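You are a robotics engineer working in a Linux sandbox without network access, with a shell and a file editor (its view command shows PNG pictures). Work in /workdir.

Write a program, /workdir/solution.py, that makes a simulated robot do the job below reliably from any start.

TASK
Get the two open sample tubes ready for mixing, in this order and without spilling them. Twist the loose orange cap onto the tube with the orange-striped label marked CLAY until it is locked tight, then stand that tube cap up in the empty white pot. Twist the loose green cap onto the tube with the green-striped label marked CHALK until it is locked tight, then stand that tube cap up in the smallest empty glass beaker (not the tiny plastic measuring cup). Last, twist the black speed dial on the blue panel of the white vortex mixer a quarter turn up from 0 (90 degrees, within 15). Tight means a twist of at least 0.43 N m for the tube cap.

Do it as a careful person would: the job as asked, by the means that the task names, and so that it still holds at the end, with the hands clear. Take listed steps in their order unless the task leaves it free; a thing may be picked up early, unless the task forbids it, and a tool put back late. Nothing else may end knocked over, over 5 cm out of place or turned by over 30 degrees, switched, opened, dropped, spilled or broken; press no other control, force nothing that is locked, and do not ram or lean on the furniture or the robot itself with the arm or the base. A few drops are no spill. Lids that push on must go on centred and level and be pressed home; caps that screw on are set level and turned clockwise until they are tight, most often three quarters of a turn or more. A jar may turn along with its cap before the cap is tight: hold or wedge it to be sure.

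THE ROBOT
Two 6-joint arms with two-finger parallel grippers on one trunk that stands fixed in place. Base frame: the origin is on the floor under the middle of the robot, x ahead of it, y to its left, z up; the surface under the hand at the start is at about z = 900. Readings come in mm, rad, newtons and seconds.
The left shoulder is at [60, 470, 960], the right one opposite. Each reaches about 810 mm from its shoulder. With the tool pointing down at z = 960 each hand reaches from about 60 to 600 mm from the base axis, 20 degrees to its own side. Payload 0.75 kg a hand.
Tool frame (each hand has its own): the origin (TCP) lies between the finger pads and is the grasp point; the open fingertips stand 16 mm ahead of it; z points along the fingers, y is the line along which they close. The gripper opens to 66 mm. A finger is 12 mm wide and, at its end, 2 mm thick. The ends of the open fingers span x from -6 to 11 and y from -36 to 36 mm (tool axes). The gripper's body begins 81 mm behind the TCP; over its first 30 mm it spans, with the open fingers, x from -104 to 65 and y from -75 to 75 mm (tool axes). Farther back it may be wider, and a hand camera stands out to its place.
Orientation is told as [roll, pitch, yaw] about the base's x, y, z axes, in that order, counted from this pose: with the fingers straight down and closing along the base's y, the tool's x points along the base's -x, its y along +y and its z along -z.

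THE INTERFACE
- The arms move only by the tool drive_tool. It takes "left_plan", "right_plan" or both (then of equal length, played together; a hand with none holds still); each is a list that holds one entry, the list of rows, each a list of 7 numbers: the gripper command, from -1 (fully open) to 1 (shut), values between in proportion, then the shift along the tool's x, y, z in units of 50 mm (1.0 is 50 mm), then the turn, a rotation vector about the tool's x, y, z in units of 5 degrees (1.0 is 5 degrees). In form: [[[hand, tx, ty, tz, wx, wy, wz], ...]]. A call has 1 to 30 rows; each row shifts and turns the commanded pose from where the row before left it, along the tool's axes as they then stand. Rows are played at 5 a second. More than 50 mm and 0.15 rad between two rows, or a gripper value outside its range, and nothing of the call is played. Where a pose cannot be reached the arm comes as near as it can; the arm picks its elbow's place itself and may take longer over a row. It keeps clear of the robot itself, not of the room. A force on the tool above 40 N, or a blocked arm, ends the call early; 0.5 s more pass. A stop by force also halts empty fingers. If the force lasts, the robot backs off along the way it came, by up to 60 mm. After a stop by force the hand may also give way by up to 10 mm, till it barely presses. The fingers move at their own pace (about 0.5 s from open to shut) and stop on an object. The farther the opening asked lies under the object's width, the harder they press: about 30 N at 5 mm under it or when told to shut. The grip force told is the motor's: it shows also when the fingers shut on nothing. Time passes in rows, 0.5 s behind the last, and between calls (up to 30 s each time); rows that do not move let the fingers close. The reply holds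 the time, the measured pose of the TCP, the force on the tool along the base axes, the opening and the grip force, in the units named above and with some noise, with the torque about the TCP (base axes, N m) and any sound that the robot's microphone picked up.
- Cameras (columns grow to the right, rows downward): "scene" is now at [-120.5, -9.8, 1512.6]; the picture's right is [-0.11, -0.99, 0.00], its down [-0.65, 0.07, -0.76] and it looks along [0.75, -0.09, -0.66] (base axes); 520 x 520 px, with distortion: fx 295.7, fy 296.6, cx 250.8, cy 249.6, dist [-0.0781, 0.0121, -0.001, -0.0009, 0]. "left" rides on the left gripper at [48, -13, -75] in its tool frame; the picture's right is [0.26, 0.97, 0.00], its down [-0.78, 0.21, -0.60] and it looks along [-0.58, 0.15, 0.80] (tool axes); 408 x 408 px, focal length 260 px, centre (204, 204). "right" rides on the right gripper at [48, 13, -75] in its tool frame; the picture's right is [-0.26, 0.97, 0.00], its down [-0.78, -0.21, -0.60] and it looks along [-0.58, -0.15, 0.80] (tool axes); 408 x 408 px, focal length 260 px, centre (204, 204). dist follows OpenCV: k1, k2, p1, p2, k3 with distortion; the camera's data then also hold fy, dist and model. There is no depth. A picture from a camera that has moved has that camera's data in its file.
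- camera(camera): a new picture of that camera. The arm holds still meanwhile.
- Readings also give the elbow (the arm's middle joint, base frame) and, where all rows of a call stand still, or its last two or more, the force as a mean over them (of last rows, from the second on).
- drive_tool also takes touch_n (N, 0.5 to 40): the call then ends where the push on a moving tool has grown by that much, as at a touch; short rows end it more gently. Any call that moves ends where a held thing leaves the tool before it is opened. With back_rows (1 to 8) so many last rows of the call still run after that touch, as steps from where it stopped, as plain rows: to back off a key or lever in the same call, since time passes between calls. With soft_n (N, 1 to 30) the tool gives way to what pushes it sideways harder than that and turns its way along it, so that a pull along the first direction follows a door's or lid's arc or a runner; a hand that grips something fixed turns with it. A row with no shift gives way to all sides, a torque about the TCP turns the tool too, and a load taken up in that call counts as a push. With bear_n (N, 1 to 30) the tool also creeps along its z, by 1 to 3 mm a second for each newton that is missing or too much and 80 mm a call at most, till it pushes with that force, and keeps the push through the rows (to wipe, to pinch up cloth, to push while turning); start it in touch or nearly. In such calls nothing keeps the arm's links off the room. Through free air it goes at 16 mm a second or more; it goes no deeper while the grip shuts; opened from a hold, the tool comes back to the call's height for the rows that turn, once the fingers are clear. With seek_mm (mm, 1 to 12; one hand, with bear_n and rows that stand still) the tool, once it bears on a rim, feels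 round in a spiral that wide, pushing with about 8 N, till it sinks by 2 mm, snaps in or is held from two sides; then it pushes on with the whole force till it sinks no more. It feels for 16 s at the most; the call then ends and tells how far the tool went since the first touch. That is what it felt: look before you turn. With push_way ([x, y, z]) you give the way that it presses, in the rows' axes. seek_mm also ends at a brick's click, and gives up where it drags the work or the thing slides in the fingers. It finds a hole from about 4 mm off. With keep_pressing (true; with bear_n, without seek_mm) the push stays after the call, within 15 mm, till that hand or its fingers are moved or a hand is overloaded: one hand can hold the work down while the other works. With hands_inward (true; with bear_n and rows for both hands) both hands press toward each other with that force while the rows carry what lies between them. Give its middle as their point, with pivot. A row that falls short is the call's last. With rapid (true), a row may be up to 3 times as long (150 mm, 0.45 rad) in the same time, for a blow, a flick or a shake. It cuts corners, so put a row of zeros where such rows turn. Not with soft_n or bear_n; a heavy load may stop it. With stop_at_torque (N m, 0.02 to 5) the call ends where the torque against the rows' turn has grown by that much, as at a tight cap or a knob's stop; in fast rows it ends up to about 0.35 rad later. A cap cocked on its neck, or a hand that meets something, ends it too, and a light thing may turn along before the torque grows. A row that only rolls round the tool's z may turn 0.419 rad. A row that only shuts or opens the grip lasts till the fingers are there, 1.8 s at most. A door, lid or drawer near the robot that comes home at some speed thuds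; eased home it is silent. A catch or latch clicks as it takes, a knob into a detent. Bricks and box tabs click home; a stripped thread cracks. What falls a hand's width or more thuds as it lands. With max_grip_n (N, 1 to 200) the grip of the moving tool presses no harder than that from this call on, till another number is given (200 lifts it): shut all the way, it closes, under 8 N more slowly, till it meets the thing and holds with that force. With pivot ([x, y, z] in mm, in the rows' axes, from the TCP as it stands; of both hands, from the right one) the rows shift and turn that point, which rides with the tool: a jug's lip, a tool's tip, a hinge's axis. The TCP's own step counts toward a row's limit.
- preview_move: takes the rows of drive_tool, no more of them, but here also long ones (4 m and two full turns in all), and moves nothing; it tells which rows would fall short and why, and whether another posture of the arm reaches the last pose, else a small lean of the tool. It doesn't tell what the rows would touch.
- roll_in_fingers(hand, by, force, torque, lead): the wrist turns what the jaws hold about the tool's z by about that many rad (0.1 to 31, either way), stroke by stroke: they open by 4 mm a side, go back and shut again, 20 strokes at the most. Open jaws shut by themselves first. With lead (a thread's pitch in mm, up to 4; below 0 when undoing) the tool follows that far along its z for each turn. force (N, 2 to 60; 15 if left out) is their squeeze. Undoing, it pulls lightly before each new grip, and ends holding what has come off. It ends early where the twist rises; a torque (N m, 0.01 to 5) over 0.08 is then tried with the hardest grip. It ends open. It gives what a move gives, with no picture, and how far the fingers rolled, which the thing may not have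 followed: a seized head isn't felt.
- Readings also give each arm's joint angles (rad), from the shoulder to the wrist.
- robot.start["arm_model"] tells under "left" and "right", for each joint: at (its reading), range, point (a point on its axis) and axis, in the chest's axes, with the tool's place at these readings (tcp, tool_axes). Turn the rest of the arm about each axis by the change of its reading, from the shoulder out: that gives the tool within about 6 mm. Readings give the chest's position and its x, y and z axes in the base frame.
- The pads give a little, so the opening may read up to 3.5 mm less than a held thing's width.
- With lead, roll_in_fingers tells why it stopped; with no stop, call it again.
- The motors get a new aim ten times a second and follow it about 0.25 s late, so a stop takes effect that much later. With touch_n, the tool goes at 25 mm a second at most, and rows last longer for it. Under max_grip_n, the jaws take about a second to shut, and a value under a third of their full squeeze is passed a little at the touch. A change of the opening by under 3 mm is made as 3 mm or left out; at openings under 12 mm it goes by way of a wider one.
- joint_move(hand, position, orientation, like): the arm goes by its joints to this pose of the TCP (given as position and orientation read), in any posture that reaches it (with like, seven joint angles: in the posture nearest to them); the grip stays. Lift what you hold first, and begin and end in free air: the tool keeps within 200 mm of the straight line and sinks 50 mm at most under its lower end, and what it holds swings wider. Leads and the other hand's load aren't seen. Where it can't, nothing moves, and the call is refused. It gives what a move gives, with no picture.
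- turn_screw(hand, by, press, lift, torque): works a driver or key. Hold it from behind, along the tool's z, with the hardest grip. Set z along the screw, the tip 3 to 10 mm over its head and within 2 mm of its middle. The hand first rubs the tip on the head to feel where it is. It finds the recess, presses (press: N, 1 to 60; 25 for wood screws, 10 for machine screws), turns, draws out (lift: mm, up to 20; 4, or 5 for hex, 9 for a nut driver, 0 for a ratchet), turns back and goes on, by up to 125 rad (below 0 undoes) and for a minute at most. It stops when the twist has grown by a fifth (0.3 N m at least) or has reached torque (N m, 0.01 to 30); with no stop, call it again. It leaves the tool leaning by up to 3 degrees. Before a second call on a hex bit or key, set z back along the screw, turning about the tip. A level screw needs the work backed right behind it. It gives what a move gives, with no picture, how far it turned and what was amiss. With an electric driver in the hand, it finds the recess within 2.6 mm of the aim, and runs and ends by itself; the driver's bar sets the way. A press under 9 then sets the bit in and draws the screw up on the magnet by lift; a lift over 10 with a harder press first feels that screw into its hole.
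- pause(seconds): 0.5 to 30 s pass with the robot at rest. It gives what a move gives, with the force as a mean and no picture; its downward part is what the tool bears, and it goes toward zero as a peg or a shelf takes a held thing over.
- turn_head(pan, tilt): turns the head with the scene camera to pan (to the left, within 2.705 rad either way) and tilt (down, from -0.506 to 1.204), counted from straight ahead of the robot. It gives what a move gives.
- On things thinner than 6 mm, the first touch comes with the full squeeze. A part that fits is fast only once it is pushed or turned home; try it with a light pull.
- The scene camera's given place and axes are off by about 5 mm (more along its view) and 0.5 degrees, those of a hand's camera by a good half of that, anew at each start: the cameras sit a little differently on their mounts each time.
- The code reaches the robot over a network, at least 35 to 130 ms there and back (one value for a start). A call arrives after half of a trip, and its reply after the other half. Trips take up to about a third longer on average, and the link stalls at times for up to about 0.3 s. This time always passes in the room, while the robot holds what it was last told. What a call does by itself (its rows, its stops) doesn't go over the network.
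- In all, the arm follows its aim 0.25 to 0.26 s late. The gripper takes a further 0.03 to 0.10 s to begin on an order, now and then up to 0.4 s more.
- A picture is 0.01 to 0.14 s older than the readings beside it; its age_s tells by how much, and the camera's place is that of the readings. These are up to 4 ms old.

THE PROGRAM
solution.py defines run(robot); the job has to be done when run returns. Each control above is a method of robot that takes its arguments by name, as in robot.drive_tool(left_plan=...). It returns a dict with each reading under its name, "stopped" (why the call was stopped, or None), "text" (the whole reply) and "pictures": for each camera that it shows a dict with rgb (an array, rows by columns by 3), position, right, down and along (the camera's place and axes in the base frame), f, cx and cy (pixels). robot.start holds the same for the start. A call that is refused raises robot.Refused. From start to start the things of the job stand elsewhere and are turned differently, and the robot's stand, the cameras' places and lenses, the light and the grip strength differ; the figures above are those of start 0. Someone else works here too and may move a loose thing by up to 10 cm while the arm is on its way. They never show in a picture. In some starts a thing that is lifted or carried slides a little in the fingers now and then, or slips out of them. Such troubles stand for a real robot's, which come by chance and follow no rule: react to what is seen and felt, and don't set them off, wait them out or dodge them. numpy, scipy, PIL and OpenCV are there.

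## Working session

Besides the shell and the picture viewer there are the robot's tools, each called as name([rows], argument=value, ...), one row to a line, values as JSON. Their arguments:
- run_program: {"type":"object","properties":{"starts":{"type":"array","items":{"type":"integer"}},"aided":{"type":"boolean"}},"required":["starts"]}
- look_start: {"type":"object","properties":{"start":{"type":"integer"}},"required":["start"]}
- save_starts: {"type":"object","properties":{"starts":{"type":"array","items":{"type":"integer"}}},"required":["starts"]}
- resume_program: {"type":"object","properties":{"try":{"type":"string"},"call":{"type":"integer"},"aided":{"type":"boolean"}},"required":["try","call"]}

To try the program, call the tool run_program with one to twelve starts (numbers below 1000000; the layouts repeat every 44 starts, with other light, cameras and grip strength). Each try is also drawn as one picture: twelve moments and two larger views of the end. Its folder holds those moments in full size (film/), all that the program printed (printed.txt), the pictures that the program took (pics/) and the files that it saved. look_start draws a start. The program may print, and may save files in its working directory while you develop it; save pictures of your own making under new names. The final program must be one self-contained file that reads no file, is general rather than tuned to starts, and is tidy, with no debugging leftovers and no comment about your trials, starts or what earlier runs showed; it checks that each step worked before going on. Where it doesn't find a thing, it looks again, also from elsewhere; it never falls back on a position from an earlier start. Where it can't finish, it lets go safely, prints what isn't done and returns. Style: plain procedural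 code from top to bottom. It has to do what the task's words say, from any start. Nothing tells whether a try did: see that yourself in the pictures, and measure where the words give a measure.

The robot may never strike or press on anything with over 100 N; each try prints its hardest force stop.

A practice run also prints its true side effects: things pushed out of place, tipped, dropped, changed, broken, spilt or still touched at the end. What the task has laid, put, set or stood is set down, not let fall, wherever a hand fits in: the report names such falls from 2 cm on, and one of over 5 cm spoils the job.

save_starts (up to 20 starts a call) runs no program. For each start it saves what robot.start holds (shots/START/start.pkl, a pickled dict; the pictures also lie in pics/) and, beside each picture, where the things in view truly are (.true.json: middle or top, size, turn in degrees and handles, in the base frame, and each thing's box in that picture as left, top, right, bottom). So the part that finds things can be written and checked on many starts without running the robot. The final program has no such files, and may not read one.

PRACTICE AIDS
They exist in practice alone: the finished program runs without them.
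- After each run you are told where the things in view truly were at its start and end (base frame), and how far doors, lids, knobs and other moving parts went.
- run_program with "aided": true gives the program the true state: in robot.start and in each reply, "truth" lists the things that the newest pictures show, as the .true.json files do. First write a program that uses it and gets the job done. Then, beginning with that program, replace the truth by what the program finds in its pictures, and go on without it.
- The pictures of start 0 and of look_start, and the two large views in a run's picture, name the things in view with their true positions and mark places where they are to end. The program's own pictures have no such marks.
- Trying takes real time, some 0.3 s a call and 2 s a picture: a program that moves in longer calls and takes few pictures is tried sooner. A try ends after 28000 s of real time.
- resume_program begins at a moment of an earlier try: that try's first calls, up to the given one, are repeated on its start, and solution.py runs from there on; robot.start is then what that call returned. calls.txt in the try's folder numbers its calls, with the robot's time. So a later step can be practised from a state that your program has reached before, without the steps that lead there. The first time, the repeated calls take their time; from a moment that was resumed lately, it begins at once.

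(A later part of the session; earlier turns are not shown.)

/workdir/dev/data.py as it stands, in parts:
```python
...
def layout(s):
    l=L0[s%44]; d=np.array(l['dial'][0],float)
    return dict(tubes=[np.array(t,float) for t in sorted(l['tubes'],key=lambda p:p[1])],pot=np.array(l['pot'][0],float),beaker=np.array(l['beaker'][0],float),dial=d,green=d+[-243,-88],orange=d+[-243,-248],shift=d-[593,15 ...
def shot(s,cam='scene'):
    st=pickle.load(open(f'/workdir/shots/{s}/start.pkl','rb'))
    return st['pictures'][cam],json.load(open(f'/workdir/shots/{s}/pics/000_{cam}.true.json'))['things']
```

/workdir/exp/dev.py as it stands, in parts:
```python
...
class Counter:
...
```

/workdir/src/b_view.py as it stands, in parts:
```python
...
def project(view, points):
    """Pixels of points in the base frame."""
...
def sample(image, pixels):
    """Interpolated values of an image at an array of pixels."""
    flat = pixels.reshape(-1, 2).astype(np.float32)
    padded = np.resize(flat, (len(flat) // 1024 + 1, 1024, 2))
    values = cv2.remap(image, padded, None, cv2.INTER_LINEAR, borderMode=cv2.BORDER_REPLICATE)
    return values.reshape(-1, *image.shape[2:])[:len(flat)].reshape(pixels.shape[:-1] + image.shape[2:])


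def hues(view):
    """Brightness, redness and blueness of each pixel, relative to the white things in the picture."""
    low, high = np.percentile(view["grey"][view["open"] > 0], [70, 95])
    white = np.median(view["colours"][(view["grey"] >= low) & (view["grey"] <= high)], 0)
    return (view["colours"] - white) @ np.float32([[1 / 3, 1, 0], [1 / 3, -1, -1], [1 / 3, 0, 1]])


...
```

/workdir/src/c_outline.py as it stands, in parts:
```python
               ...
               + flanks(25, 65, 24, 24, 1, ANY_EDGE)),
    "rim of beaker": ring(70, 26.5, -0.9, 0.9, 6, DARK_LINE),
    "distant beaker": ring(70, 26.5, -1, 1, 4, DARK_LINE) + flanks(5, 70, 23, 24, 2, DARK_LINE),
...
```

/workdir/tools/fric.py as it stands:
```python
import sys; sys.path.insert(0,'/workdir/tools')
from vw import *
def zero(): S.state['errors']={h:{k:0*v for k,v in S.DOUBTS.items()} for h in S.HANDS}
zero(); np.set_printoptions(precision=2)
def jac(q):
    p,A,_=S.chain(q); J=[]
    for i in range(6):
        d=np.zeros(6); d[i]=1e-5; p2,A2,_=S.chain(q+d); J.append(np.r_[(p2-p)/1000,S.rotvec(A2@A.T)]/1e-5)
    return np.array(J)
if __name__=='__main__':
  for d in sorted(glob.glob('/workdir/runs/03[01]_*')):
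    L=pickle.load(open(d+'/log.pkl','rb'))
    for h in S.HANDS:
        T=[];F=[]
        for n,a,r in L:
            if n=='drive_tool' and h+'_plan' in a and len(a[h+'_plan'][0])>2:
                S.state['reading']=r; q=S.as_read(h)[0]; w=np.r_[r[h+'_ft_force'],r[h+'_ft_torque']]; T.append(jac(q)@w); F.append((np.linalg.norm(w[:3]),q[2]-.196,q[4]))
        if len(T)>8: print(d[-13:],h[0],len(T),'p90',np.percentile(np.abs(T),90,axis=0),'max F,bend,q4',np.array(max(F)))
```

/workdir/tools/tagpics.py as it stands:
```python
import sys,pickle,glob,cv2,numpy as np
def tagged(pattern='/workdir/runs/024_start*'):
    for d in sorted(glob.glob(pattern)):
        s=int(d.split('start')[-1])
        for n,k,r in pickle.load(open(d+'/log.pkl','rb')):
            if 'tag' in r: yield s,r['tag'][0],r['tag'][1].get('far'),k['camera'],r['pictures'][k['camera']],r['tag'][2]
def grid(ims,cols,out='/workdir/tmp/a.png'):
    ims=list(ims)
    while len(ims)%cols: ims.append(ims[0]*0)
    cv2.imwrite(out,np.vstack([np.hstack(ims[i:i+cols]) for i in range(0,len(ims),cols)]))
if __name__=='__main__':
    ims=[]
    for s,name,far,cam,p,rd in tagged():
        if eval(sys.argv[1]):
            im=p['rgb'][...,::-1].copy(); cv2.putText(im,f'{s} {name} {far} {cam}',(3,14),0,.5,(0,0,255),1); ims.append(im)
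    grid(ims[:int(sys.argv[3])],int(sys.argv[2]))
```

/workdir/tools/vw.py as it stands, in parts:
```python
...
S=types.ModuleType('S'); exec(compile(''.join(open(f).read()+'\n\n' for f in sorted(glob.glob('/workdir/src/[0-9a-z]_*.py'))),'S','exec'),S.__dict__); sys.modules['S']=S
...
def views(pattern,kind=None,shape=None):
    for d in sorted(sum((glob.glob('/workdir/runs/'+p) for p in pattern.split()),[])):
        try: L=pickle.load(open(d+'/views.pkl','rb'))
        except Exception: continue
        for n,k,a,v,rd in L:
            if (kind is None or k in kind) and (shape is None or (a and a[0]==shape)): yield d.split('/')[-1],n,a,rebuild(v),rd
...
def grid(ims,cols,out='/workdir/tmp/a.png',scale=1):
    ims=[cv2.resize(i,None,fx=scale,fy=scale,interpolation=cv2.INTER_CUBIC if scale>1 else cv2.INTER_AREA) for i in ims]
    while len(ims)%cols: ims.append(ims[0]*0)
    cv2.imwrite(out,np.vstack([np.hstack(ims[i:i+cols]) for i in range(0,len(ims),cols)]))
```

```bash
cd /workdir; cat tools/sing.py; OMP_NUM_THREADS=1 OPENBLAS_NUM_THREADS=1 python3 tools/sing.py 2>&1 | tail -40; cat exp/e8.py
```

```text
import sys; sys.path.insert(0,'/workdir/tools')
from fric import *
from scipy.spatial.transform import Rotation as Rot
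for d in sorted(sum((glob.glob('/workdir/runs/'+p) for p in sys.argv[1:]),[])):
    L=pickle.load(open(d+'/log.pkl','rb')); last={}
    for i,(n,a,r) in enumerate(L):
        if 'clock' not in r: continue
        S.state['reading']=r
        for h in S.HANDS:
            q=S.as_read(h)[0]
            if n=='drive_tool' and h+'_plan' in a and h in last and (q[4]*last[h][4]<0 or 'out of reach' in r['text']):
                bad=[l for l in r['text'].split('\n') if 'reach' in l]
                p,A,_=S.chain(last[h]); qq=last[h]; tr=[]
                for row in a[h+'_plan'][0]:
                    p=p+A@np.array(row[1:4])*50; A=A@Rot.from_rotvec(np.radians(np.array(row[4:])*5)).as_matrix(); x=S.inverse(h,p+S.SHOULDER[h],A,qq)
                    if x is not None: qq=x
                    if abs(qq[4])<0.2: tr.append('%.2f/%.2f'%(qq[4],qq[3]))
                print(d[-8:],i+1,h[0],'BAD' if bad else 'ok ',q[3:5],' '.join(tr),bad[0][55:170] if bad else '')
            last[h]=q
def _run(robot):
    L = LAY[int(os.getcwd().split('start')[-1]) % 44]
    state.update(robot=robot, reading=robot.start, places={}, looks={}, capped=set(), done=set(), parked=set(), eye={},
                 grip=dict.fromkeys(HANDS, -1.0), way={hand: np.zeros(6) for hand in HANDS}, offsets={hand: np.zeros(6) for hand in HANDS})
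    call("turn_head", pan=0, tilt=0.75)
    for hand in HANDS: set_grip(hand, OPENING)
    park(*HANDS)
    marks = np.array([np.r_[L['orange'], TABLE], np.r_[L['green'], TABLE]])
    scene = view_of(call("camera", camera="scene")["pictures"]["scene"]); bare = bare_table(scene)
    state["edge"] = GRID[np.argmax(sample(bare, project(scene, GRID[:, 100:220])).mean(1) > 0.5), 0, 0]
    for h in HANDS:
        qs = viewpoints(h, marks, 26)
        tour = [qs.pop(0)]
        while qs:
            k = int(np.argmin([abs((q - tour[-1]) * [4, 4, 3, 1.5, 1.5, 1]).max() for q in qs])); tour.append(qs.pop(k))
        for q in tour:
            state["parked"].discard(h)
            try: swing(h, q)
            except Trouble as e: print(e)
            note('data', 'cal', look(h), h, state['way'][h].copy(), dict_eye(h))
        park(h)
def dict_eye(h): return state['eye'].get(h, np.zeros(3))
```

```bash
cd /workdir; OMP_NUM_THREADS=1 OPENBLAS_NUM_THREADS=1 python3 tools/sing.py '033*' 2>&1 | cut -c1-220 | tail -40; cat tools/fric.py | head -12
```

```text
tart1001 101 l ok  [-0.18 -0.52] 0.18/-0.23 0.03/-0.53 -0.13/-0.11 
tart1001 136 l ok  [-0.12  1.82] -0.06/-0.29 0.10/-0.04 
tart1002 80 l ok  [ 0.02 -0.59] 0.09/-0.17 -0.07/0.21 
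tart1002 120 l BAD [-0.09 -0.01] -0.14/-0.04 0.01/0.97 0.16/0.10 n: row 5 (row 5: the arm can't take that pose from this posture; short by 28.0 mm and 0.122 rad)
tart1002 192 r ok  [-0.11 -0.56] 0.07/0.10 -0.08/-0.23 
tart1002 234 r ok  [-0.03  1.91] -0.12/-0.04 0.03/-0.29 0.18/-0.13 
tart1002 259 r ok  [-0.1  -0.56] 0.18/-0.00 0.04/0.22 -0.11/-0.15 
tart1002 309 r ok  [-0.02  1.9 ] -0.11/-0.06 0.04/-0.18 0.19/-0.11 
tart1002 338 r ok  [-0.08 -0.56] 0.15/-0.00 -0.01/-0.75 -0.16/-0.12 
tart1002 381 r ok  [-0.03  1.9 ] -0.11/-0.05 0.04/-0.23 0.19/-0.12 
tart1002 405 r ok  [-0.1  -0.55] 0.16/-0.01 0.01/1.07 -0.16/-0.11 
tart1002 450 r ok  [-0.04  1.9 ] -0.09/-0.02 0.06/-0.20 
tart1002 475 r ok  [-0.09 -0.55] 0.16/-0.01 0.01/1.12 -0.15/-0.12 
tart1002 525 r BAD [ 0.05 -0.01] -0.10/-0.02 0.05/-0.26 0.20/-0.14 an: row 4 (row 4: the arm can't take that pose from this posture; short by 9.0 mm and 0.035 rad)
tart1003 103 l BAD [-0.13  0.02] 0.12/-0.13 -0.04/0.34 n: row 12 (row 12: the arm can't take that pose from this posture; short by 7.0 mm and 0.035 rad)
tart1003 105 l ok  [-0.   -0.75] -0.08/0.00 -0.16/-0.04 
tart1003 109 l ok  [0.01 1.86] -0.12/-0.06 0.04/0.31 0.20/0.09 
tart1003 134 l ok  [ 0.   -0.76] 0.12/-0.15 -0.05/0.33 
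tart1003 175 l ok  [0.02 1.87] -0.11/-0.05 0.04/0.18 
tart1003 200 l ok  [ 0.01 -0.76] 0.12/-0.14 -0.04/0.33 
tart1003 237 l ok  [0.02 1.88] -0.12/-0.05 0.04/0.25 0.20/0.08 
tart1003 310 l BAD [-0.21  0.03] 0.04/-0.26 -0.12/0.08 n: row 13 (row 13: the arm can't take that pose from this posture; short by 23.0 mm and 0.105 rad)
tart1003 338 r BAD [0.02 1.55]  an: row 1 (row 1: the arm can't take that pose from this posture; short by 0.0 mm and 0.052 rad)
tart1003 346 l ok  [0.01 1.86] -0.07/-0.09 0.09/0.11 
tart1004 124 l ok  [ 0.05 -0.64] 0.16/-0.01 -0.01/1.10 -0.17/0.13 
tart1004 172 l ok  [0.09 1.84] -0.15/0.03 0.02/0.76 0.18/0.16 
import sys; sys.path.insert(0,'/workdir/tools')
from vw import *
def zero(): S.state['errors']={h:{k:0*v for k,v in S.DOUBTS.items()} for h in S.HANDS}
zero(); np.set_printoptions(precision=2)
def jac(q):
    p,A,_=S.chain(q); J=[]
    for i in range(6):
        d=np.zeros(6); d[i]=1e-5; p2,A2,_=S.chain(q+d); J.append(np.r_[(p2-p)/1000,S.rotvec(A2@A.T)]/1e-5)
    return np.array(J)
if __name__=='__main__':
  for d in sorted(glob.glob('/workdir/runs/03[01]_*')):
    L=pickle.load(open(d+'/log.pkl','rb'))
```

```bash
cd /workdir; python3 - <<'E'
import pickle,numpy as np
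np.set_printoptions(precision=2,suppress=True,linewidth=200)
for d,rng in (('1003',list(range(327,341))+list(range(222,232))),):
  L=pickle.load(open('/workdir/runs/033_start%s/log.pkl'%d,'rb'))
  for i in rng:
    n,k,r=L[i]
    if n=='camera': continue
    print(i+1,'%.1f'%r['clock'],{a[:5]:(b if 'plan' not in a else (len(b[0]),np.round(np.sum(b[0],0)[1:]*[50,50,50,.0873,.0873,.0873],2).tolist())) for a,b in k.items()},'q5 %.2f'%r['right_joint angles'][-1],np.array(r['right_position']),np.array(r['right_ft_force']),np.array(r['right_ft_torque'])[2],np.array(r['left_position']),np.array(r['left_orientation']),[l[-60:] for l in r['text'].split('\n') if 'right joints allow' in l or 'reach' in l])
E
```

```text
329 560.0 {'right': (30, [0.0, 0.0, 0.0, 0.0, 0.0, 5.61]), 'bear_': 4, 'stop_': 0.14} q5 2.05 [ 439.4 -162.9 1019.6] [-1.1  1.  -0.3] -0.41 [ 434.7 -165.1  974.5] [ 0.16 -1.51 -1.2 ] ["t joints allow a turn about the tool's z of: [1.047, -5.061]"]
330 561.1 {'left_': (1, [0.0, 0.0, 0.0, 0.0, 0.0, 0.0])} q5 2.02 [ 439.4 -163.  1019.7] [ 0.5  0.2 -0.7] -0.05 [ 434.7 -165.1  974.4] [ 0.17 -1.51 -1.2 ] []
331 561.9 {'left_': (1, [-1.08, -0.1, 13.7, -0.0, -0.0, 0.0])} q5 2.02 [ 439.4 -163.1 1019.7] [-0.3  0.5 -0.1] -0.02 [ 440.8 -175.2  982.9] [ 0.2  -1.51 -1.23] []
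332 562.8 {'left_': (1, [7.99, 0.58, 2.52, -0.0, 0.01, -0.0])} q5 2.02 [ 439.5 -163.1 1019.7] [-0.3  0.2  0.3] -0.07 [ 441.9 -177.4  973.6] [ 0.21 -1.51 -1.24] []
333 563.8 {'left_': (1, [0.0, 0.0, 0.0, 0.0, 0.0, 0.0])} q5 2.02 [ 439.6 -163.2 1019.8] [0.4 0.9 0.3] 0.03 [ 442.3 -177.   973.2] [ 0.16 -1.51 -1.19] []
334 565.3 {'right': (4, [0.0, 0.0, 0.0, 0.0, 0.0, 0.15]), 'bear_': 10} q5 2.14 [ 439.6 -162.2 1019.4] [12.4 11.9 19.4] 0.45 [ 443.  -177.1  972.8] [ 0.25 -1.51 -1.28] ["t joints allow a turn about the tool's z of: [0.873, -5.236]"]
335 566.3 {'right': (2, [0.0, 0.0, 0.0, 0.0, 0.0, 0.08]), 'bear_': 10} q5 2.21 [ 438.9 -161.6 1019.2] [ 8.7  8.5 16.7] 0.42 [ 443.  -177.3  972.9] [ 0.27 -1.51 -1.3 ] ["t joints allow a turn about the tool's z of: [0.698, -5.236]"]
336 567.5 {'right': (3, [0.0, 0.0, 0.0, 0.0, 0.0, 0.09]), 'bear_': 11} q5 2.32 [ 438.4 -160.  1019.2] [11.8 10.9 20.9] 0.34 [ 443.4 -177.2  972.8] [ 0.26 -1.51 -1.29] ["t joints allow a turn about the tool's z of: [0.698, -5.411]"]
337 569.0 {'right': (4, [0.0, 0.0, 0.0, 0.0, 0.0, 0.15]), 'bear_': 11} q5 2.45 [ 438.7 -159.7 1019.1] [11.9 10.9 23.8] 0.59 [ 443.6 -177.   972.7] [ 0.22 -1.51 -1.24] ["t joints allow a turn about the tool's z of: [0.524, -5.411]"]
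338 570.9 {'right': (1, [0.0, 0.0, 0.0, 0.0, 0.0, 0.0])} q5 2.45 [ 438.4 -159.4 1019.2] [2.  1.7 1.3] 0.0 [ 443.7 -177.2  973. ] [ 0.2  -1.51 -1.22] [' that pose from this posture; short by 0.0 mm and 0.052 rad)', "t joints allow a turn about the tool's z of: [0.524, -5.411]"]
339 572.1 {'right': (3, [3.61, 1.91, -59.68, -0.01, 0.01, -0.0])} q5 2.44 [ 438.2 -163.2 1057.2] [-13.3  -9.7  -9.8] -0.02 [ 443.7 -177.3  973. ] [ 0.19 -1.51 -1.22] ["t joints allow a turn about the tool's z of: [0.524, -5.411]"]
340 573.2 {'right': (2, [5.21, -1.21, -17.97, 0.0, -0.0, -0.0])} q5 2.45 [ 437.6 -160.6 1082.1] [-18.9 -14.9 -12.7] 0.04 [ 443.7 -177.3  973. ] [ 0.19 -1.51 -1.22] ["t joints allow a turn about the tool's z of: [0.524, -5.411]"]
341 574.2 {'left_': (1, [0.0, 0.0, 0.0, 0.0, 0.0, 0.0])} q5 2.45 [ 437.8 -160.4 1082. ] [-17.2 -15.3 -12.3] 0.05 [ 443.7 -177.4  973. ] [ 0.17 -1.51 -1.2 ] []
224 398.7 {'right': (30, [0.0, 0.0, 0.0, 0.0, 0.0, 5.61]), 'bear_': 4, 'stop_': 0.14} q5 1.70 [ 320.7 -110.3 1017.7] [2.8 6.  4.7] -0.49 [ 314.2 -111.6  975. ] [ 0.04 -1.51 -1.2 ] ["t joints allow a turn about the tool's z of: [1.396, -4.712]"]
225 399.7 {'left_': (1, [0.0, 0.0, 0.0, 0.0, 0.0, 0.0])} q5 1.67 [ 320.8 -110.3 1017.8] [2.8 4.4 3.4] -0.06 [ 313.9 -111.8  975. ] [ 0.04 -1.51 -1.2 ] []
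226 400.5 {'left_': (1, [-4.88, 0.14, 16.04, -0.0, -0.01, 0.0])} q5 1.67 [ 320.7 -110.3 1017.8] [2.3 3.9 3.2] -0.05 [ 319.4 -124.   984.4] [ 0.1  -1.52 -1.26] []
227 401.5 {'left_': (1, [8.35, -0.09, 0.79, 0.0, 0.0, -0.0])} q5 1.67 [ 320.8 -110.4 1017.8] [2.2 3.7 2.4] -0.07 [ 320.  -125.1  974.7] [ 0.09 -1.52 -1.25] []
228 402.5 {'left_': (1, [0.0, 0.0, 0.0, 0.0, 0.0, 0.0])} q5 1.67 [ 320.8 -110.5 1017.8] [1.7 4.4 2. ] -0.09 [ 320.3 -125.3  974.6] [ 0.09 -1.52 -1.25] []
229 404.0 {'right': (4, [0.0, 0.0, 0.0, 0.0, 0.0, 0.15]), 'bear_': 10} q5 1.78 [ 320.9 -110.  1017.2] [ 2.8  1.  11.9] 0.6 [ 320.7 -125.3  974.4] [ 0.05 -1.52 -1.21] ["t joints allow a turn about the tool's z of: [1.222, -4.712]"]
230 405.4 {'right': (1, [0.0, 0.0, 0.0, 0.0, 0.0, 0.0])} q5 1.78 [ 320.7 -109.9 1017.2] [-0.5 -0.6 -0.5] 0.02 [ 320.2 -126.1  974.8] [ 0.06 -1.52 -1.22] ["t joints allow a turn about the tool's z of: [1.222, -4.887]"]
231 406.7 {'right': (3, [1.11, 1.85, -61.93, -0.01, 0.0, -0.0])} q5 1.81 [ 320.2 -110.9 1071.1] [-11.5 -15.6 -10.4] 0.07 [ 320.2 -126.3  974.9] [ 0.06 -1.52 -1.22] ["t joints allow a turn about the tool's z of: [1.222, -4.712]"]
232 408.6 {'left_': (1, [0.0, 0.0, 0.0, 0.0, 0.0, 0.0])} q5 1.81 [ 320.3 -110.6 1071.6] [ -9.6 -14.2  -9.7] 0.06 [ 320.3 -126.3  974.5] [ 0.06 -1.52 -1.22] []
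```

```bash
cd /workdir; ls runs/033_start1003 | head -30; for f in runs/033_start1003/*.txt; do case $f in *dbg.txt|*calls.txt) ;; *) echo == $f; head -c 2500 $f;; esac; done; ls runs/033_start1003/film | head -20
```

```text
calls.txt
dbg
dbg.txt
film
film.png
log.pkl
moves.pkl
pics
printed.txt
solution.py
state_120.pkl
state_185.pkl
state_240.pkl
state_273.pkl
state_3.pkl
state_349.pkl
state_382.pkl
state_43.pkl
views.pkl
== runs/033_start1003/printed.txt
screw_on the robot refused: it found no way there; nothing moved
screw_on the orange cap won't go over the tube's mouth
Done.
00_0s.png
01_29s.png
02_94s.png
03_138s.png
04_194s.png
05_249s.png
06_344s.png
07_449s.png
08_504s.png
09_537s.png
10_624s.png
11_674s.png
```

```bash
cd /workdir; grep -h "confirm tube" runs/033_start100*/dbg.txt | head -20; cat > tmp/z.py <<'E'
import sys; sys.path.insert(0,'/workdir/tools')
from vw import *
ims=[]
seen={}
for d,n,a,v,rd in views('033_*',('measure',),'tube'):
    seen[d]=seen.get(d,0)+1
    if seen[d]>4: continue
    c=S.project(v,a[2]+50*S.UP).astype(int)
    im=np.pad(v['rgb'][...,::-1],((80,80),(80,80),(0,0)))[c[1]:c[1]+160,c[0]+20:c[0]+140].copy()
    if im.shape[:2]!=(160,120): continue
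    im=cv2.resize(im,None,fx=1.6,fy=1.6,interpolation=cv2.INTER_CUBIC); cv2.putText(im,d[-4:]+' #%d'%n,(2,12),0,.45,(0,0,255),1); ims.append(im)
grid(ims,8)
E
OMP_NUM_THREADS=1 python3 tmp/z.py
```

```text
60/152 confirm tube 0.61 [427.8,-235.3,899.7] -0.00 [0.,-0.004]
65/159 confirm tube 0.51 [385.9,121.6,900.8] -0.01 [0.003,-0.008]
58/136 confirm tube 0.55 [443.4,45.8,899.7] -0.02 [-0.,0.002]
63/147 confirm tube 0.48 [336.3,-171.5,901.4] 0.02 [0.,0.001]
324/522 confirm tube 0.57 [411.6,134.7,900.5] -0.02 [-0.005,-0.005]
59/146 confirm tube 0.59 [508.2,-159.3,899.7] 0.01 [-0.001,-0.002]
63/151 confirm tube 0.53 [452.7,-98.7,902.3] -0.01 [-0.004,-0.004]
60/148 confirm tube 0.64 [381.8,-238.7,900.7] -0.01 [-0.005,-0.013]
64/153 confirm tube 0.43 [343.7,-482.9,899.] -0.03 [-0.488,0.342]
68/158 confirm tube 0.51 [467.5,242.4,900.3] -0.01 [0.,-0.009]
```

View /workdir/tmp/a.png

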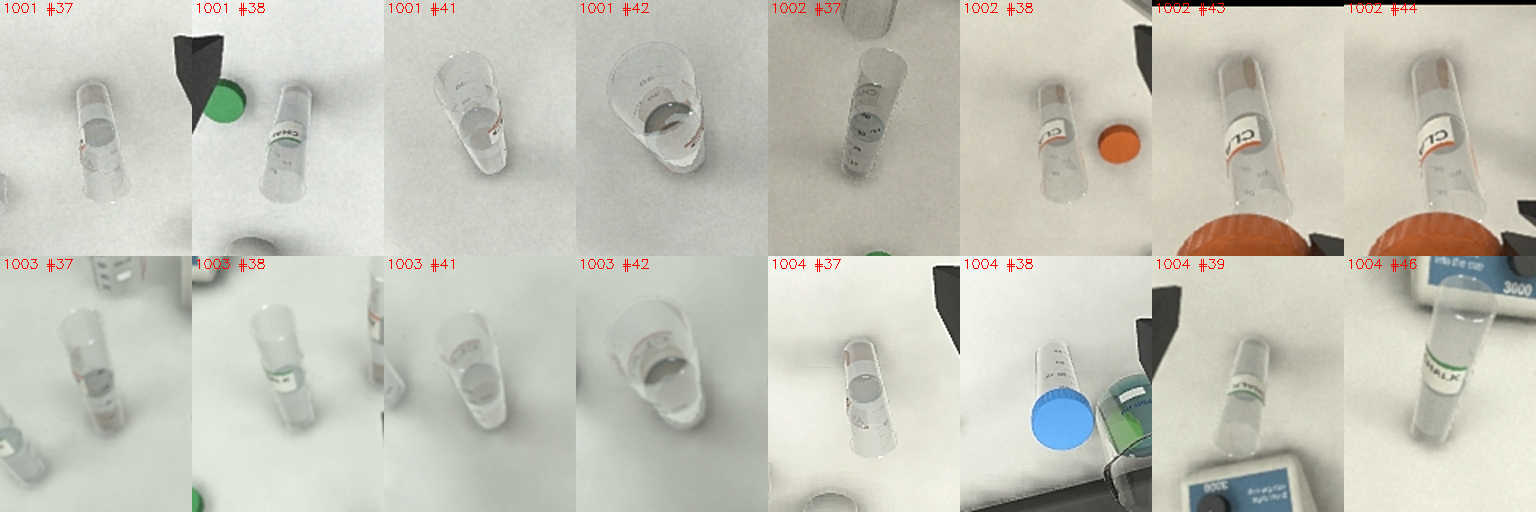

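```bash
cd /workdir; sed -n 1,30p tools/fit30.py; sed -n 1,25p dev/data.py; python3 - <<'E'
import json
j=json.load(open('/workdir/shots/5/pics/000_scene.true.json')) if __import__('os').path.exists('/workdir/shots/5/pics/000_scene.true.json') else None
import glob
print(glob.glob('/workdir/shots/5/*')+glob.glob('/workdir/shots/5/pics/*'))
print(str(j)[:3000])
E
```

```text
import sys; sys.path.insert(0,'/workdir/tools')
from vw import *
from data import layout
from multiprocessing import Pool
D=list(views('030*',('data',)))
def truth(d,a): return np.r_[layout(int(d.split('start')[1]))['tubes'][int('CHALK' in a[1])],903.]
def crop(v,f,tip,shape,text,w=150,h=200):
    im=draw(v,shape,f,tip); c=S.project(v,S.apparent(v,np.r_[f,tip][None])[0][0]+[0,0,62]).astype(int)
    im=cv2.copyMakeBorder(im,300,300,300,300,0)[c[1]+300-h//2:c[1]+300+h//2,c[0]+300-w//2:c[0]+300+w//2].copy()
    cv2.putText(im,text,(2,10),0,.36,(0,0,255),1); return im
import pickle,json,numpy as np,sys
sys.path.insert(0,'/workdir/dev')
L0=pickle.load(open('/workdir/dev/layouts0.pkl','rb'))
def layout(s):
    l=L0[s%44]; d=np.array(l['dial'][0],float)
    return dict(tubes=[np.array(t,float) for t in sorted(l['tubes'],key=lambda p:p[1])],pot=np.array(l['pot'][0],float),beaker=np.array(l['beaker'][0],float),dial=d,green=d+[-243,-88],orange=d+[-243,-248],shift=d-[593,158])
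def shot(s,cam='scene'):
    st=pickle.load(open(f'/workdir/shots/{s}/start.pkl','rb'))
    return st['pictures'][cam],json.load(open(f'/workdir/shots/{s}/pics/000_{cam}.true.json'))['things']
['/workdir/shots/5/start.pkl', '/workdir/shots/5/pics', '/workdir/shots/5/pics/000_scene.png', '/workdir/shots/5/pics/000_left.json', '/workdir/shots/5/pics/000_left.png', '/workdir/shots/5/pics/000_scene.json', '/workdir/shots/5/pics/000_scene.true.json', '/workdir/shots/5/pics/000_right.true.json', '/workdir/shots/5/pics/000_right.png', '/workdir/shots/5/pics/000_left.true.json', '/workdir/shots/5/pics/000_right.json']
{'time_s': 0.0, 'things': [{'name': 'sample tube', 'centre': [423.0, -36.0, 955.0], 'size': [30.0, 28.0, 110.0], 'yaw': 33.0, 'tilt': 0, 'foot_top_z': [900.0, 1010.0], 'box': [285, 266, 300, 299]}, {'name': 'rod pot', 'centre': [606.0, -153.0, 945.0], 'size': [64.0, 61.0, 90.0], 'yaw': -174.0, 'tilt': 0, 'foot_top_z': [900.0, 990.0], 'box': [318, 234, 340, 265]}, {'name': 'sample tube', 'centre': [434.0, 65.0, 955.0], 'size': [30.0, 28.0, 110.0], 'yaw': 123.0, 'tilt': 0, 'foot_top_z': [900.0, 1010.0], 'box': [252, 260, 262, 294]}, {'name': 'small beaker', 'centre': [599.0, 59.0, 936.0], 'size': [55.0, 54.0, 71.0], 'yaw': 135.0, 'tilt': 0, 'foot_top_z': [900.0, 971.0], 'box': [256, 234, 272, 259]}, {'name': 'vortex speed dial', 'centre': [593.0, 158.0, 953.0], 'handles': [[592.0, 158.0, 953.0]], 'moves': 'turns', 'axis': [0.81, 0.0, -0.59], 'pivot': [600.0, 158.0, 948.0], 'now': 0.0, 'shut_open': [0.0, 180.0], 'box': [230, 237, 238, 246]}, {'name': 'tube cap', 'centre': [350.0, -90.0, 906.0], 'size': [36.0, 36.0, 12.0], 'yaw': -90.0, 'tilt': 0, 'foot_top_z': [900.0, 912.0], 'box': [302, 311, 316, 325]}, {'name': 'tube cap', 'centre': [350.0, 70.0, 906.0], 'size': [36.0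, 36.0, 12.0], 'yaw': -90.0, 'tilt': 0, 'foot_top_z': [900.0, 912.0], 'box': [244, 305, 257, 319]}, {'name': 'measuring cup', 'centre': [542.0, -295.0, 919.0], 'size': [42.0, 40.0, 38.0], 'yaw': -90.0, 'tilt': 0, 'foot_top_z': [900.0, 938.0], 'box': [365, 263, 381, 280]}, {'name': 'glass beaker', 'centre': [408.0, -437.0, 945.0], 'size': [74.0, 72.0, 89.0], 'yaw': -115.0, 'tilt': 0, 'foot_top_z': [900.0, 989.0], 'box': [417, 282, 460, 324]}]}
```

```bash
cd /workdir; cat > tmp/z.py <<'E'
import sys; sys.path.insert(0,'/workdir/tools')
from vw import *
from data import layout,shot
print([[int(t['yaw']) for t in sorted([t for t in shot(s)[1] if t['name']=='sample tube'],key=lambda t:t['centre'][1])] for s in range(44)])
rows=[]
for d,n,a,v,rd in views('033_*',('measure',),'tube'):
    foot=a[2]; hue=S.hues(v)
    red=cv2.GaussianBlur(hue[...,1],(0,0),0.7); blue=cv2.GaussianBlur(hue[...,2],(0,0),0.7)
    ang=np.arange(48)*np.pi/24
    def ringv(im,h,r): return S.sample(im,S.project(v,foot+np.c_[r*np.cos(ang),r*np.sin(ang),0*ang+h]))
    bg=np.median(ringv(red,10,28)); bgb=np.median(ringv(blue,10,28))
    sed=[np.mean([ringv(red,h,r).mean() for r in (3,6,9)])-bg for h in (3,8,13,18,23,28)]
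    st=np.array([ringv(red,h,13.7) for h in range(40,80,2)])-bg
    sm=(st+np.roll(st,1,1)+np.roll(st,-1,1))/3
    to=v['place']-foot
    print(d[-4:],n,'el %.0f'%np.degrees(np.arctan2(to[2]-30,np.hypot(*to[:2]))),'d %.0f'%np.linalg.norm(to),np.round(foot[:2]),np.round(np.array(sed)*100),'max %.2f@%d min %.2f@%d'%(sm.max(),40+2*sm.max(1).argmax(),sm.min(),40+2*sm.min(1).argmin()))
E
OMP_NUM_THREADS=1 python3 tmp/z.py
```

```text
[[-110, -156, 69], [-110, -111, 125], [76, 56], [-110, 103, -132], [-110, 152, 121], [33, 123], [-110, 92, -10], [-110, 44, -149], [-110, -100, 1], [-110, -158, 175], [-110, 66, 180], [-110, 1, 15], [-110, 34, -128], [-110, 168, -149], [-110, 138, 56], [79, -84], [82, -46], [53, 176], [-110, 16, 40], [-110, 42, 67], [-110, -39, -170], [-110, 80, 7], [-110, 151, -65], [-110, 16, -94], [-110, 0, -75], [-110, 2, 127], [-110, 50, 89], [159, -36], [-110, 64, -3], [45, 100], [-110, 1, 93], [-60, -26], [-110, -40, 174], [-110, 41, -101], [-110, -5, 110], [-167, -106], [-110, 52, -127], [-110, 80, 29], [-110, -4, 161], [-110, -59, -75], [-110, -67, -123], [-110, 169, -120], [-110, -148, -32], [-110, -89, 150]]
1001 37 el 56 d 347 [ 428. -235.] [ 3.  2.  2.  1.  0. -0.] max 0.12@78 min -0.02@50
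1001 38 el 57 d 347 [386. 122.] [-0. -0. -1. -1. -1. -1.] max 0.01@70 min -0.12@44
1001 41 el 69 d 316 [ 430. -234.] [0. 0. 1. 1. 1. 2.] max 0.14@74 min -0.01@46
1001 42 el 77 d 242 [ 431. -233.] [1. 1. 1. 1. 2. 1.] max 0.10@68 min -0.03@42
1001 46 el 55 d 296 [ 406. -225.] [ 3.  2.  2.  0. -0. -1.] max 0.17@76 min -0.04@50
1001 47 el 55 d 296 [ 406. -226.] [ 3.  3.  2.  1. -0. -1.] max 0.17@76 min -0.04@50
1002 37 el 54 d 364 [443.  46.] [-1. -1. -1. -1. -1. -1.] max 0.01@64 min -0.06@48
1002 38 el 57 d 345 [ 336. -171.] [ 3.  3.  2.  1. -0. -1.] max 0.21@42 min -0.02@52
1002 43 el 56 d 295 [ 337. -171.] [ 4.  3.  2.  1. -0. -1.] max 0.32@46 min -0.02@48
1002 44 el 55 d 295 [ 337. -171.] [ 4.  3.  2.  1. -0. -1.] max 0.34@46 min -0.03@52
1002 65 el 69 d 309 [442.  46.] [-1. -1. -1. -1. -1. -2.] max 0.01@74 min -0.04@48
1002 66 el 76 d 236 [441.  45.] [-1. -1. -1. -1. -1. -2.] max 0.01@48 min -0.12@48
1002 70 el 56 d 293 [415. 126.] [-0. -0. -1. -1. -1. -1.] max 0.01@78 min -0.05@76
1002 71 el 56 d 294 [415. 126.] [-0. -0. -0. -1. -1. -1.] max 0.01@58 min -0.05@48
1002 91 el 57 d 291 [413. 129.] [ 0. -0. -0. -0. -1. -1.] max 0.01@74 min -0.05@48
1002 92 el 57 d 292 [414. 129.] [-0. -0. -1. -1. -1. -1.] max 0.01@74 min -0.05@46
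1002 109 el 57 d 344 [412. 135.] [-1. -1. -1. -1. -1. -2.] max 0.00@66 min -0.05@50
1002 113 el 56 d 295 [411. 134.] [-1. -1. -1. -1. -1. -1.] max 0.01@64 min -0.05@76
1002 114 el 56 d 296 [411. 133.] [-0. -0. -0. -0. -1. -1.] max 0.01@44 min -0.05@76
1002 134 el 57 d 292 [412. 135.] [-0. -0. -0. -0. -1. -1.] max 0.01@40 min -0.06@48
1002 135 el 56 d 293 [413. 134.] [-0. -1. -1. -1. -1. -1.] max 0.01@68 min -0.05@48
1002 155 el 57 d 291 [412. 135.] [-0. -1. -1. -1. -1. -1.] max 0.01@44 min -0.05@48
1002 156 el 56 d 292 [412. 135.] [-1. -1. -1. -0. -1. -1.] max 0.01@68 min -0.05@62
1003 37 el 55 d 370 [ 508. -159.] [ 3.  2.  2.  1. -0. -1.] max 0.08@78 min -0.02@50
1003 38 el 55 d 366 [453. -99.] [-1. -1. -1. -1. -1. -1.] max 0.01@40 min -0.10@48
1003 41 el 70 d 320 [ 509. -159.] [0. 0. 0. 0. 0. 0.] max 0.04@78 min -0.01@46
1003 42 el 76 d 247 [ 509. -158.] [0. 0. 0. 0. 0. 1.] max 0.04@78 min -0.02@44
1003 46 el 55 d 301 [ 324. -102.] [ 3.  2.  2.  1. -0. -0.] max 0.09@76 min -0.03@50
1003 51 el 55 d 302 [ 324. -101.] [ 3.  3.  2.  1. -0. -1.] max 0.11@76 min -0.03@50
1003 52 el 55 d 302 [ 324. -101.] [ 3.  3.  2.  1. -0. -1.] max 0.10@76 min -0.03@50
1003 72 el 55 d 302 [ 325. -103.] [ 3.  3.  2.  1.  0. -0.] max 0.10@76 min -0.03@50
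1003 73 el 55 d 302 [ 325. -103.] [ 3.  3.  2.  1.  0. -0.] max 0.09@78 min -0.03@50
1003 91 el 69 d 322 [456. -97.] [-0. -1. -1. -1. -1. -1.] max 0.00@68 min -0.05@78
1003 92 el 76 d 247 [457. -97.] [-1. -1. -1. -1. -1. -1.] max 0.00@58 min -0.10@44
1003 96 el 55 d 299 [ 447. -152.] [-1. -1. -1. -1. -1. -1.] max 0.01@70 min -0.20@46
1003 97 el 55 d 299 [ 448. -152.] [-0. -1. -1. -1. -1. -1.] max 0.01@74 min -0.17@46
1004 37 el 57 d 350 [ 382. -239.] [ 2.  2.  1.  0. -0. -1.] max 0.07@72 min -0.03@50
1004 38 el 64 d 329 [ 344. -483.] [-0. -0. -0. -0. -0. -0.] max 0.00@40 min -0.58@42
1004 39 el 57 d 350 [468. 242.] [-1. -1. -1. -1. -1. -1.] max 0.01@70 min -0.10@78
1004 46 el 51 d 298 [465. 243.] [-1. -1. -1. -1. -1. -1.] max 0.01@52 min -0.25@52
1004 47 el 59 d 230 [469. 240.] [-1. -1. -1. -1. -1. -1.] max 0.01@70 min -0.28@76
1004 51 el 56 d 300 [ 420. -125.] [-1. -1. -1. -1. -1. -2.] max 0.04@64 min -0.13@74
1004 52 el 56 d 300 [ 420. -125.] [-1. -1. -1. -1. -1. -2.] max 0.03@62 min -0.11@74
```

```bash
cd /workdir; cat > tmp/z.py <<'E'
import sys; sys.path.insert(0,'/workdir/tools')
from vw import *
from data import layout
ims=[]
for shape in ('beaker','rim of beaker','pot'):
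  for d,n,a,v,rd in views('033_*',('measure',),shape):
    c=S.project(v,a[2]+45*S.UP).astype(int)
    L=layout(int(d[-4:]))[shape.split()[-1]]
    im=np.pad(v['rgb'][...,::-1],((200,200),(200,200),(0,0)))[c[1]+130:c[1]+270,c[0]+140:c[0]+260].copy()
    if im.shape[:2]!=(140,120): continue
    im=cv2.resize(im,None,fx=1.6,fy=1.6,interpolation=cv2.INTER_CUBIC); cv2.putText(im,d[-2:]+' #%d %.2f %s'%(n,a[1],np.round(a[2][:2]-L).astype(int)),(2,12),0,.42,(0,0,255),1); ims.append(im)
grid(ims,8)
E
OMP_NUM_THREADS=1 python3 tmp/z.py; python3 - <<'E'
import sys; sys.path.insert(0,'/workdir/dev')
from data import *
import collections
c=collections.defaultdict(list)
for s in range(132):
  for cam in ('scene','left','right'):
    sh=layout(s)['shift']
    for t in shot(s,cam)[1]:
        if 'size' in t: c[(t['name'],int(round(t['size'][2]/3)*3))].append(np.r_[np.array(t['centre'][:2])-sh,t['size']])
for k,v in c.items(): v=np.array(v); print(k,len(v),v.min(0),v.max(0))
E
```

```text
('sample tube', 111) 792 [ 304. -270.   30.   28.  110.] [509. 245.  30.  28. 110.]
('rod pot', 90) 396 [ 510. -218.   64.   61.   90.] [700. -28.  64.  61.  90.]
('small beaker', 72) 396 [ 517. -124.   55.   54.   71.] [710.  80.  55.  54.  71.]
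('tube cap', 12) 996 [ 341. -490.   36.   36.   12.] [350.  70.  36.  36.  12.]
('sample tube', 96) 294 [ 341. -490.   30.   28.   96.] [ 341. -490.   30.   28.   96.]
('syringe tip cap', 15) 186 [ 390. -672.   12.   12.   16.] [ 390. -672.   12.   12.   16.]
('steel nut', 6) 186 [ 369. -590.   12.   11.    5.] [ 369. -590.   12.   11.    5.]
('glass beaker', 90) 360 [ 408. -437.   74.   72.   89.] [ 408. -437.   74.   72.   89.]
('rubber stopper', 36) 120 [ 403. -453.   27.   27.   36.] [ 403. -453.   27.   27.   36.]
('beaker with blue crystals', 93) 120 [580. 585.  73.  71.  93.] [580. 585.  73.  71.  93.]
('large beaker', 111) 117 [595. 690.  85.  83. 111.] [595. 690.  85.  83. 111.]
('measuring cup', 39) 183 [ 542. -295.   42.   40.   38.] [ 542. -295.   42.   40.   38.]
('hotplate stirrer', 90) 27 [653. 420. 160. 245.  90.] [653. 420. 160. 245.  90.]
('syringe pump', 114) 3 [ 611. -540.  298.  292.  113.] [ 611. -540.  298.  292.  113.]
('vortex mixer', 81) 6 [658. 180. 120. 155.  82.] [658. 180. 120. 155.  82.]
('syringe', 129) 3 [ 665. -700.   17.   30.  130.] [ 665. -700.   17.   30.  130.]
```

View /workdir/tmp/a.png

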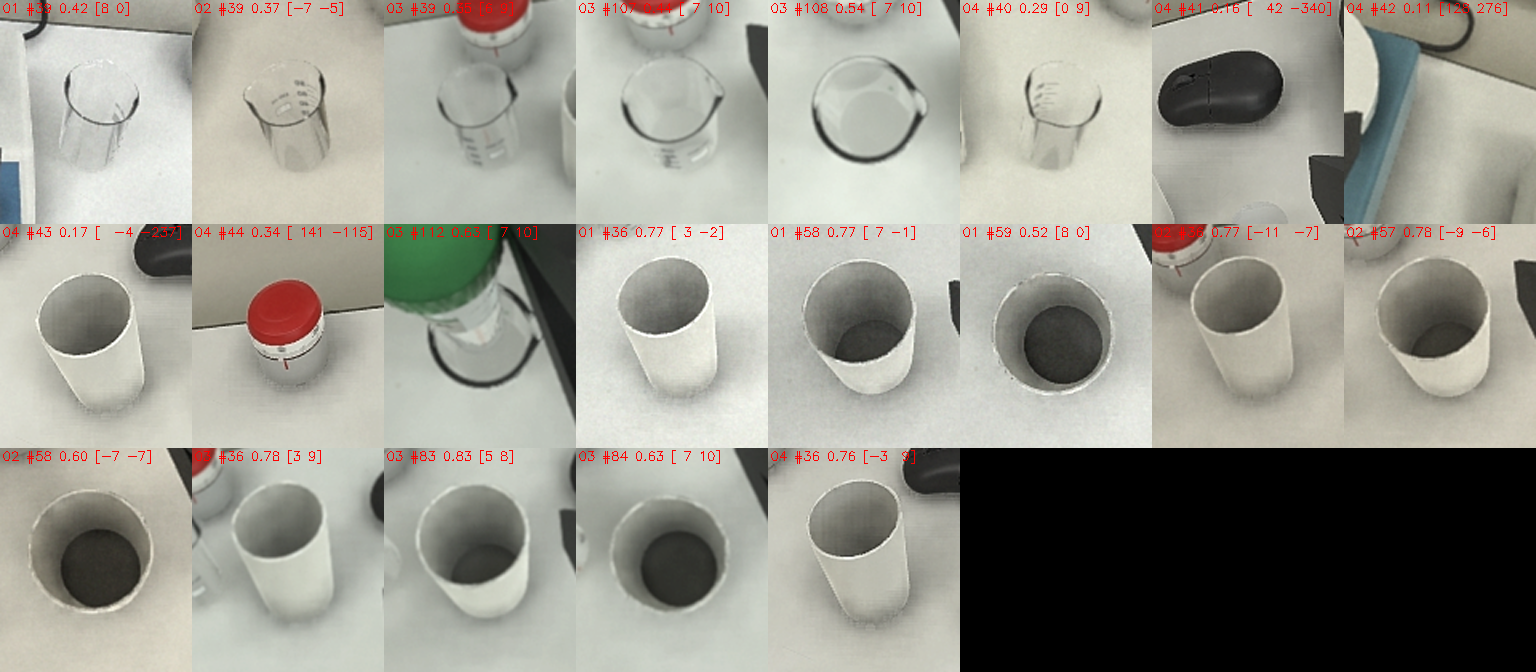

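```bash
cd /workdir; cat > tmp/z.py <<'E'
import sys; sys.path.insert(0,'/workdir/tools')
from vw import *
from data import layout
import collections
c=collections.Counter()
for d,n,a,v,rd in views('02[5-9]* 03*',('measure',)):
    c[(d[:3],a[0])]+=1
print(c)
E
OMP_NUM_THREADS=1 python3 tmp/z.py; ls runs | cut -c1-3 | uniq -c | tr '\n' ' '; sed -n 1,40p tools/shapefit.py
```

```text
Counter({('033', 'cap'): 164, ('031', 'cap'): 144, ('033', 'cap from below'): 99, ('033', 'tube'): 43, ('029', 'cap from below'): 11, ('033', 'rim'): 11, ('028', 'cap from below'): 10, ('029', 'tube'): 10, ('033', 'pot'): 10, ('033', 'beaker'): 10, ('029', 'cap'): 9, ('033', 'capped tube'): 9, ('029', 'side of tube'): 8, ('028', 'cap'): 6, ('028', 'side of tube'): 6, ('028', 'tube'): 4, ('028', 'capped tube'): 4, ('028', 'rim'): 3, ('028', 'dial'): 3, ('029', 'pot'): 3, ('033', 'rim of pot'): 3, ('033', 'dial'): 3, ('026', 'cap'): 2, ('028', 'pot'): 2, ('028', 'beaker'): 2, ('029', 'rim'): 2, ('029', 'capped tube'): 2, ('026', 'tube'): 1, ('033', 'rim of beaker'): 1})
      1 002       1 005       1 006       1 007       3 008       2 009       1 010       1 011       1 012       1 013       1 014       1 015       1 016       1 017       1 018      12 024       1 025       1 026       1 027       1 028       4 029       8 030       4 031       4 032       4 033 import sys;sys.path.insert(0,'/workdir/tools')
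from evalfit import *
from scipy.optimize import minimize
ring,flanks=S.ring,S.flanks
D,B,L,E=(1.5,0,0),(-1.5,0,0),(0,1.5,0),(0,0,1.2)
def mk(kind,p):
    if kind=='tube': return np.array(ring(110,p[0],1,3,6,D)+flanks(70,110,p[1],p[0],2,D)+flanks(0,40,p[3],p[2],2,B)+ring(0,p[3],-1,1,3,B)+ring(p[4],p[5],1,3,4,D)+ring(p[4],p[5],-1,1,2,(.7,0,0)))
    if kind=='pot': return np.array(ring(90,p[0],-1,3,12,D)+ring(0,p[1],-1,1,3,E)+flanks(5,85,p[1],p[2],2,E))
    if kind=='beaker': return np.array(ring(p[3],p[0],-1,3,12,L)+flanks(5,62,p[1],p[1],3,L)+ring(0,p[2],-1,1,3,E))
    if kind=='cap': return np.array(ring(12,p[0],1,3,8,D)+flanks(0,12,p[1],p[0],1,D)+ring(0,p[1],-1,1,8,D))
P0=dict(tube=[14.1,14.3,13.1,12.4,55,12],pot=[28.5,28,31],beaker=[26.5,24.5,24,70],cap=[18,18])
kind=sys.argv[1]; p=np.array(P0[kind],float)
R=[r for r in pickle.load(open(f'/workdir/tmp/fit_{kind}.pkl','rb')) if r[4]>.42]; V=[getview(r[-1]) for r in R]; DET=[S.relief(v,.7) for v in V]
def refit(a):
    k,p=a; T=truth(*R[k][:2]); return S.fit_upright(V[k],mk(kind,p),at(T),20,starts=3)
def at(f): return np.r_[f[:2],903.5]
for it in range(3):
    F=Pool(2).map(refit,[(k,p) for k in range(len(R))])
    err=np.array([f[1]-truth(*r[:2]) for f,r in zip(F,R)]); print(it,p.round(2).tolist(),'score %.3f min %.2f'%(np.mean([f[0] for f in F]),min(f[0] for f in F)),'err',err.mean(0),err.std(0),'z by far',[round(float(np.mean([e[2] for e,r in zip(err,R) if r[2]==f] or [0])),1) for f in (2,1,0)],flush=True)
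    poses=[S.apparent(v,np.r_[f[1],f[2]][None]) for v,f in zip(V,F)]
    p=minimize(lambda p:-np.mean([S.evidence(v,d,1.2,mk(kind,p),*q)[0] for v,d,q in zip(V,DET,poses)]),p,method='Powell',options=dict(xtol=.02,ftol=1e-3),bounds=[(x-1.5,x+1.5) for x in p]).x
pickle.dump([r[:4]+(f[0],f[1]-truth(*r[:2]),np.degrees(f[2]),f[1],f[2],r[-1]) for r,f in zip(R,F)],open(f'/workdir/tmp/fit_{kind}.pkl','wb'))
last=None
for r,f in zip(R,F):
    if r[:2]!=last: print('\n',r[0],r[1],r[3][0],end=' '); last=r[:2]
    print('| %.2f'%f[0],*np.round(f[1]-truth(*r[:2])).astype(int),'t',*np.degrees(f[2]).round(1),end=' ')
```

```bash
cd /workdir; sed -n 1,40p tools/evalfit.py; ls tmp/fit_*.pkl
```

```text
import sys,time;sys.path.insert(0,'/workdir/dev');sys.path.insert(0,'/workdir');sys.path.insert(0,'/workdir/tools')
from tagpics import *; import solution as S; from data import layout
from multiprocessing import Pool
np.set_printoptions(suppress=True,precision=1,linewidth=160)
ALL=list(tagged()); EYE={}
for s,name,far,cam,p,rd in ALL:
    if (s,cam) in EYE or cam=='scene' or name.startswith('grip'): continue
    S.state.update(reading=rd,eye={cam:np.zeros(3)})
    if S.calibrate_eye(cam,S.hand_view(cam,p)): EYE[s,cam]=S.state['eye'][cam]
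KIND=dict(clay='tube',chalk='tube',pot='pot',beaker='beaker',orange='cap',green='cap')
def truth(s,name):
    l=layout(s); return np.r_[l['tubes'][name=='chalk'] if KIND[name]=='tube' else l[name],900]
def getview(i):
    s,name,far,cam,p,rd=ALL[i]; S.state.update(reading=rd,eye={cam:EYE.get((s,cam),np.zeros(3))}); return S.hand_view(cam,p)
def overlay(rgb,px,label,size=130,out=260):
    c=(px.reshape(-1,2).max(0)+px.reshape(-1,2).min(0))/2; size=max(60,np.ptp(px.reshape(-1,2),axis=0).max()*1.35); k=out/size
    M=np.array([[k,0,out/2-k*c[0]],[0,k,out/2-k*c[1]]]); im=cv2.warpAffine(rgb[...,::-1].copy(),M,(out,out),flags=cv2.INTER_CUBIC)
    for q in px[:,::2].reshape(-1,2): cv2.circle(im,tuple(np.round((q-c)*k+out/2).astype(int).tolist()),1,(255,0,255),-1)
    cv2.putText(im,label,(3,14),0,.45,(0,0,255),1); return im
def one(i):
    s,name,far,cam,p,rd=ALL[i]; v=getview(i); T=truth(s,name); sh=S.SHAPES[KIND[name]]
    val,foot,tip=S.fit_upright(v,sh,T+[8,-8,0],35)
    px=S.outline(v,sh,*S.apparent(v,np.r_[foot,tip][None]))[0]
    return (s,name,far,cam,val,foot-T,np.degrees(tip),overlay(p['rgb'],px,f'{s} {name} {far} {val:.2f}'),foot,tip,i)
if __name__=='__main__':
    idx=[i for i,a in enumerate(ALL) if KIND.get(a[1])==sys.argv[1]]; t=time.time()
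    R=Pool(2).map(one,idx); print(len(R),time.time()-t,len(EYE)); pickle.dump([r[:7]+r[8:] for r in R],open(f'/workdir/tmp/fit_{sys.argv[1]}.pkl','wb'))
    last=None
    for r in R:
        if r[:2]!=last: print('\n',r[0],r[1],r[3][0],end=' '); last=r[:2]
        print('| %.2f'%r[4],*np.round(r[5]).astype(int),'t',*r[6].round(1),end=' ')
    grid([r[7] for r in sorted(R,key=lambda r:r[4])[:12]]+[r[7] for r in R[::max(1,len(R)//12)][:12]],6)
tmp/fit_beaker.pkl
tmp/fit_cap.pkl
tmp/fit_pot.pkl
tmp/fit_tube.pkl
```

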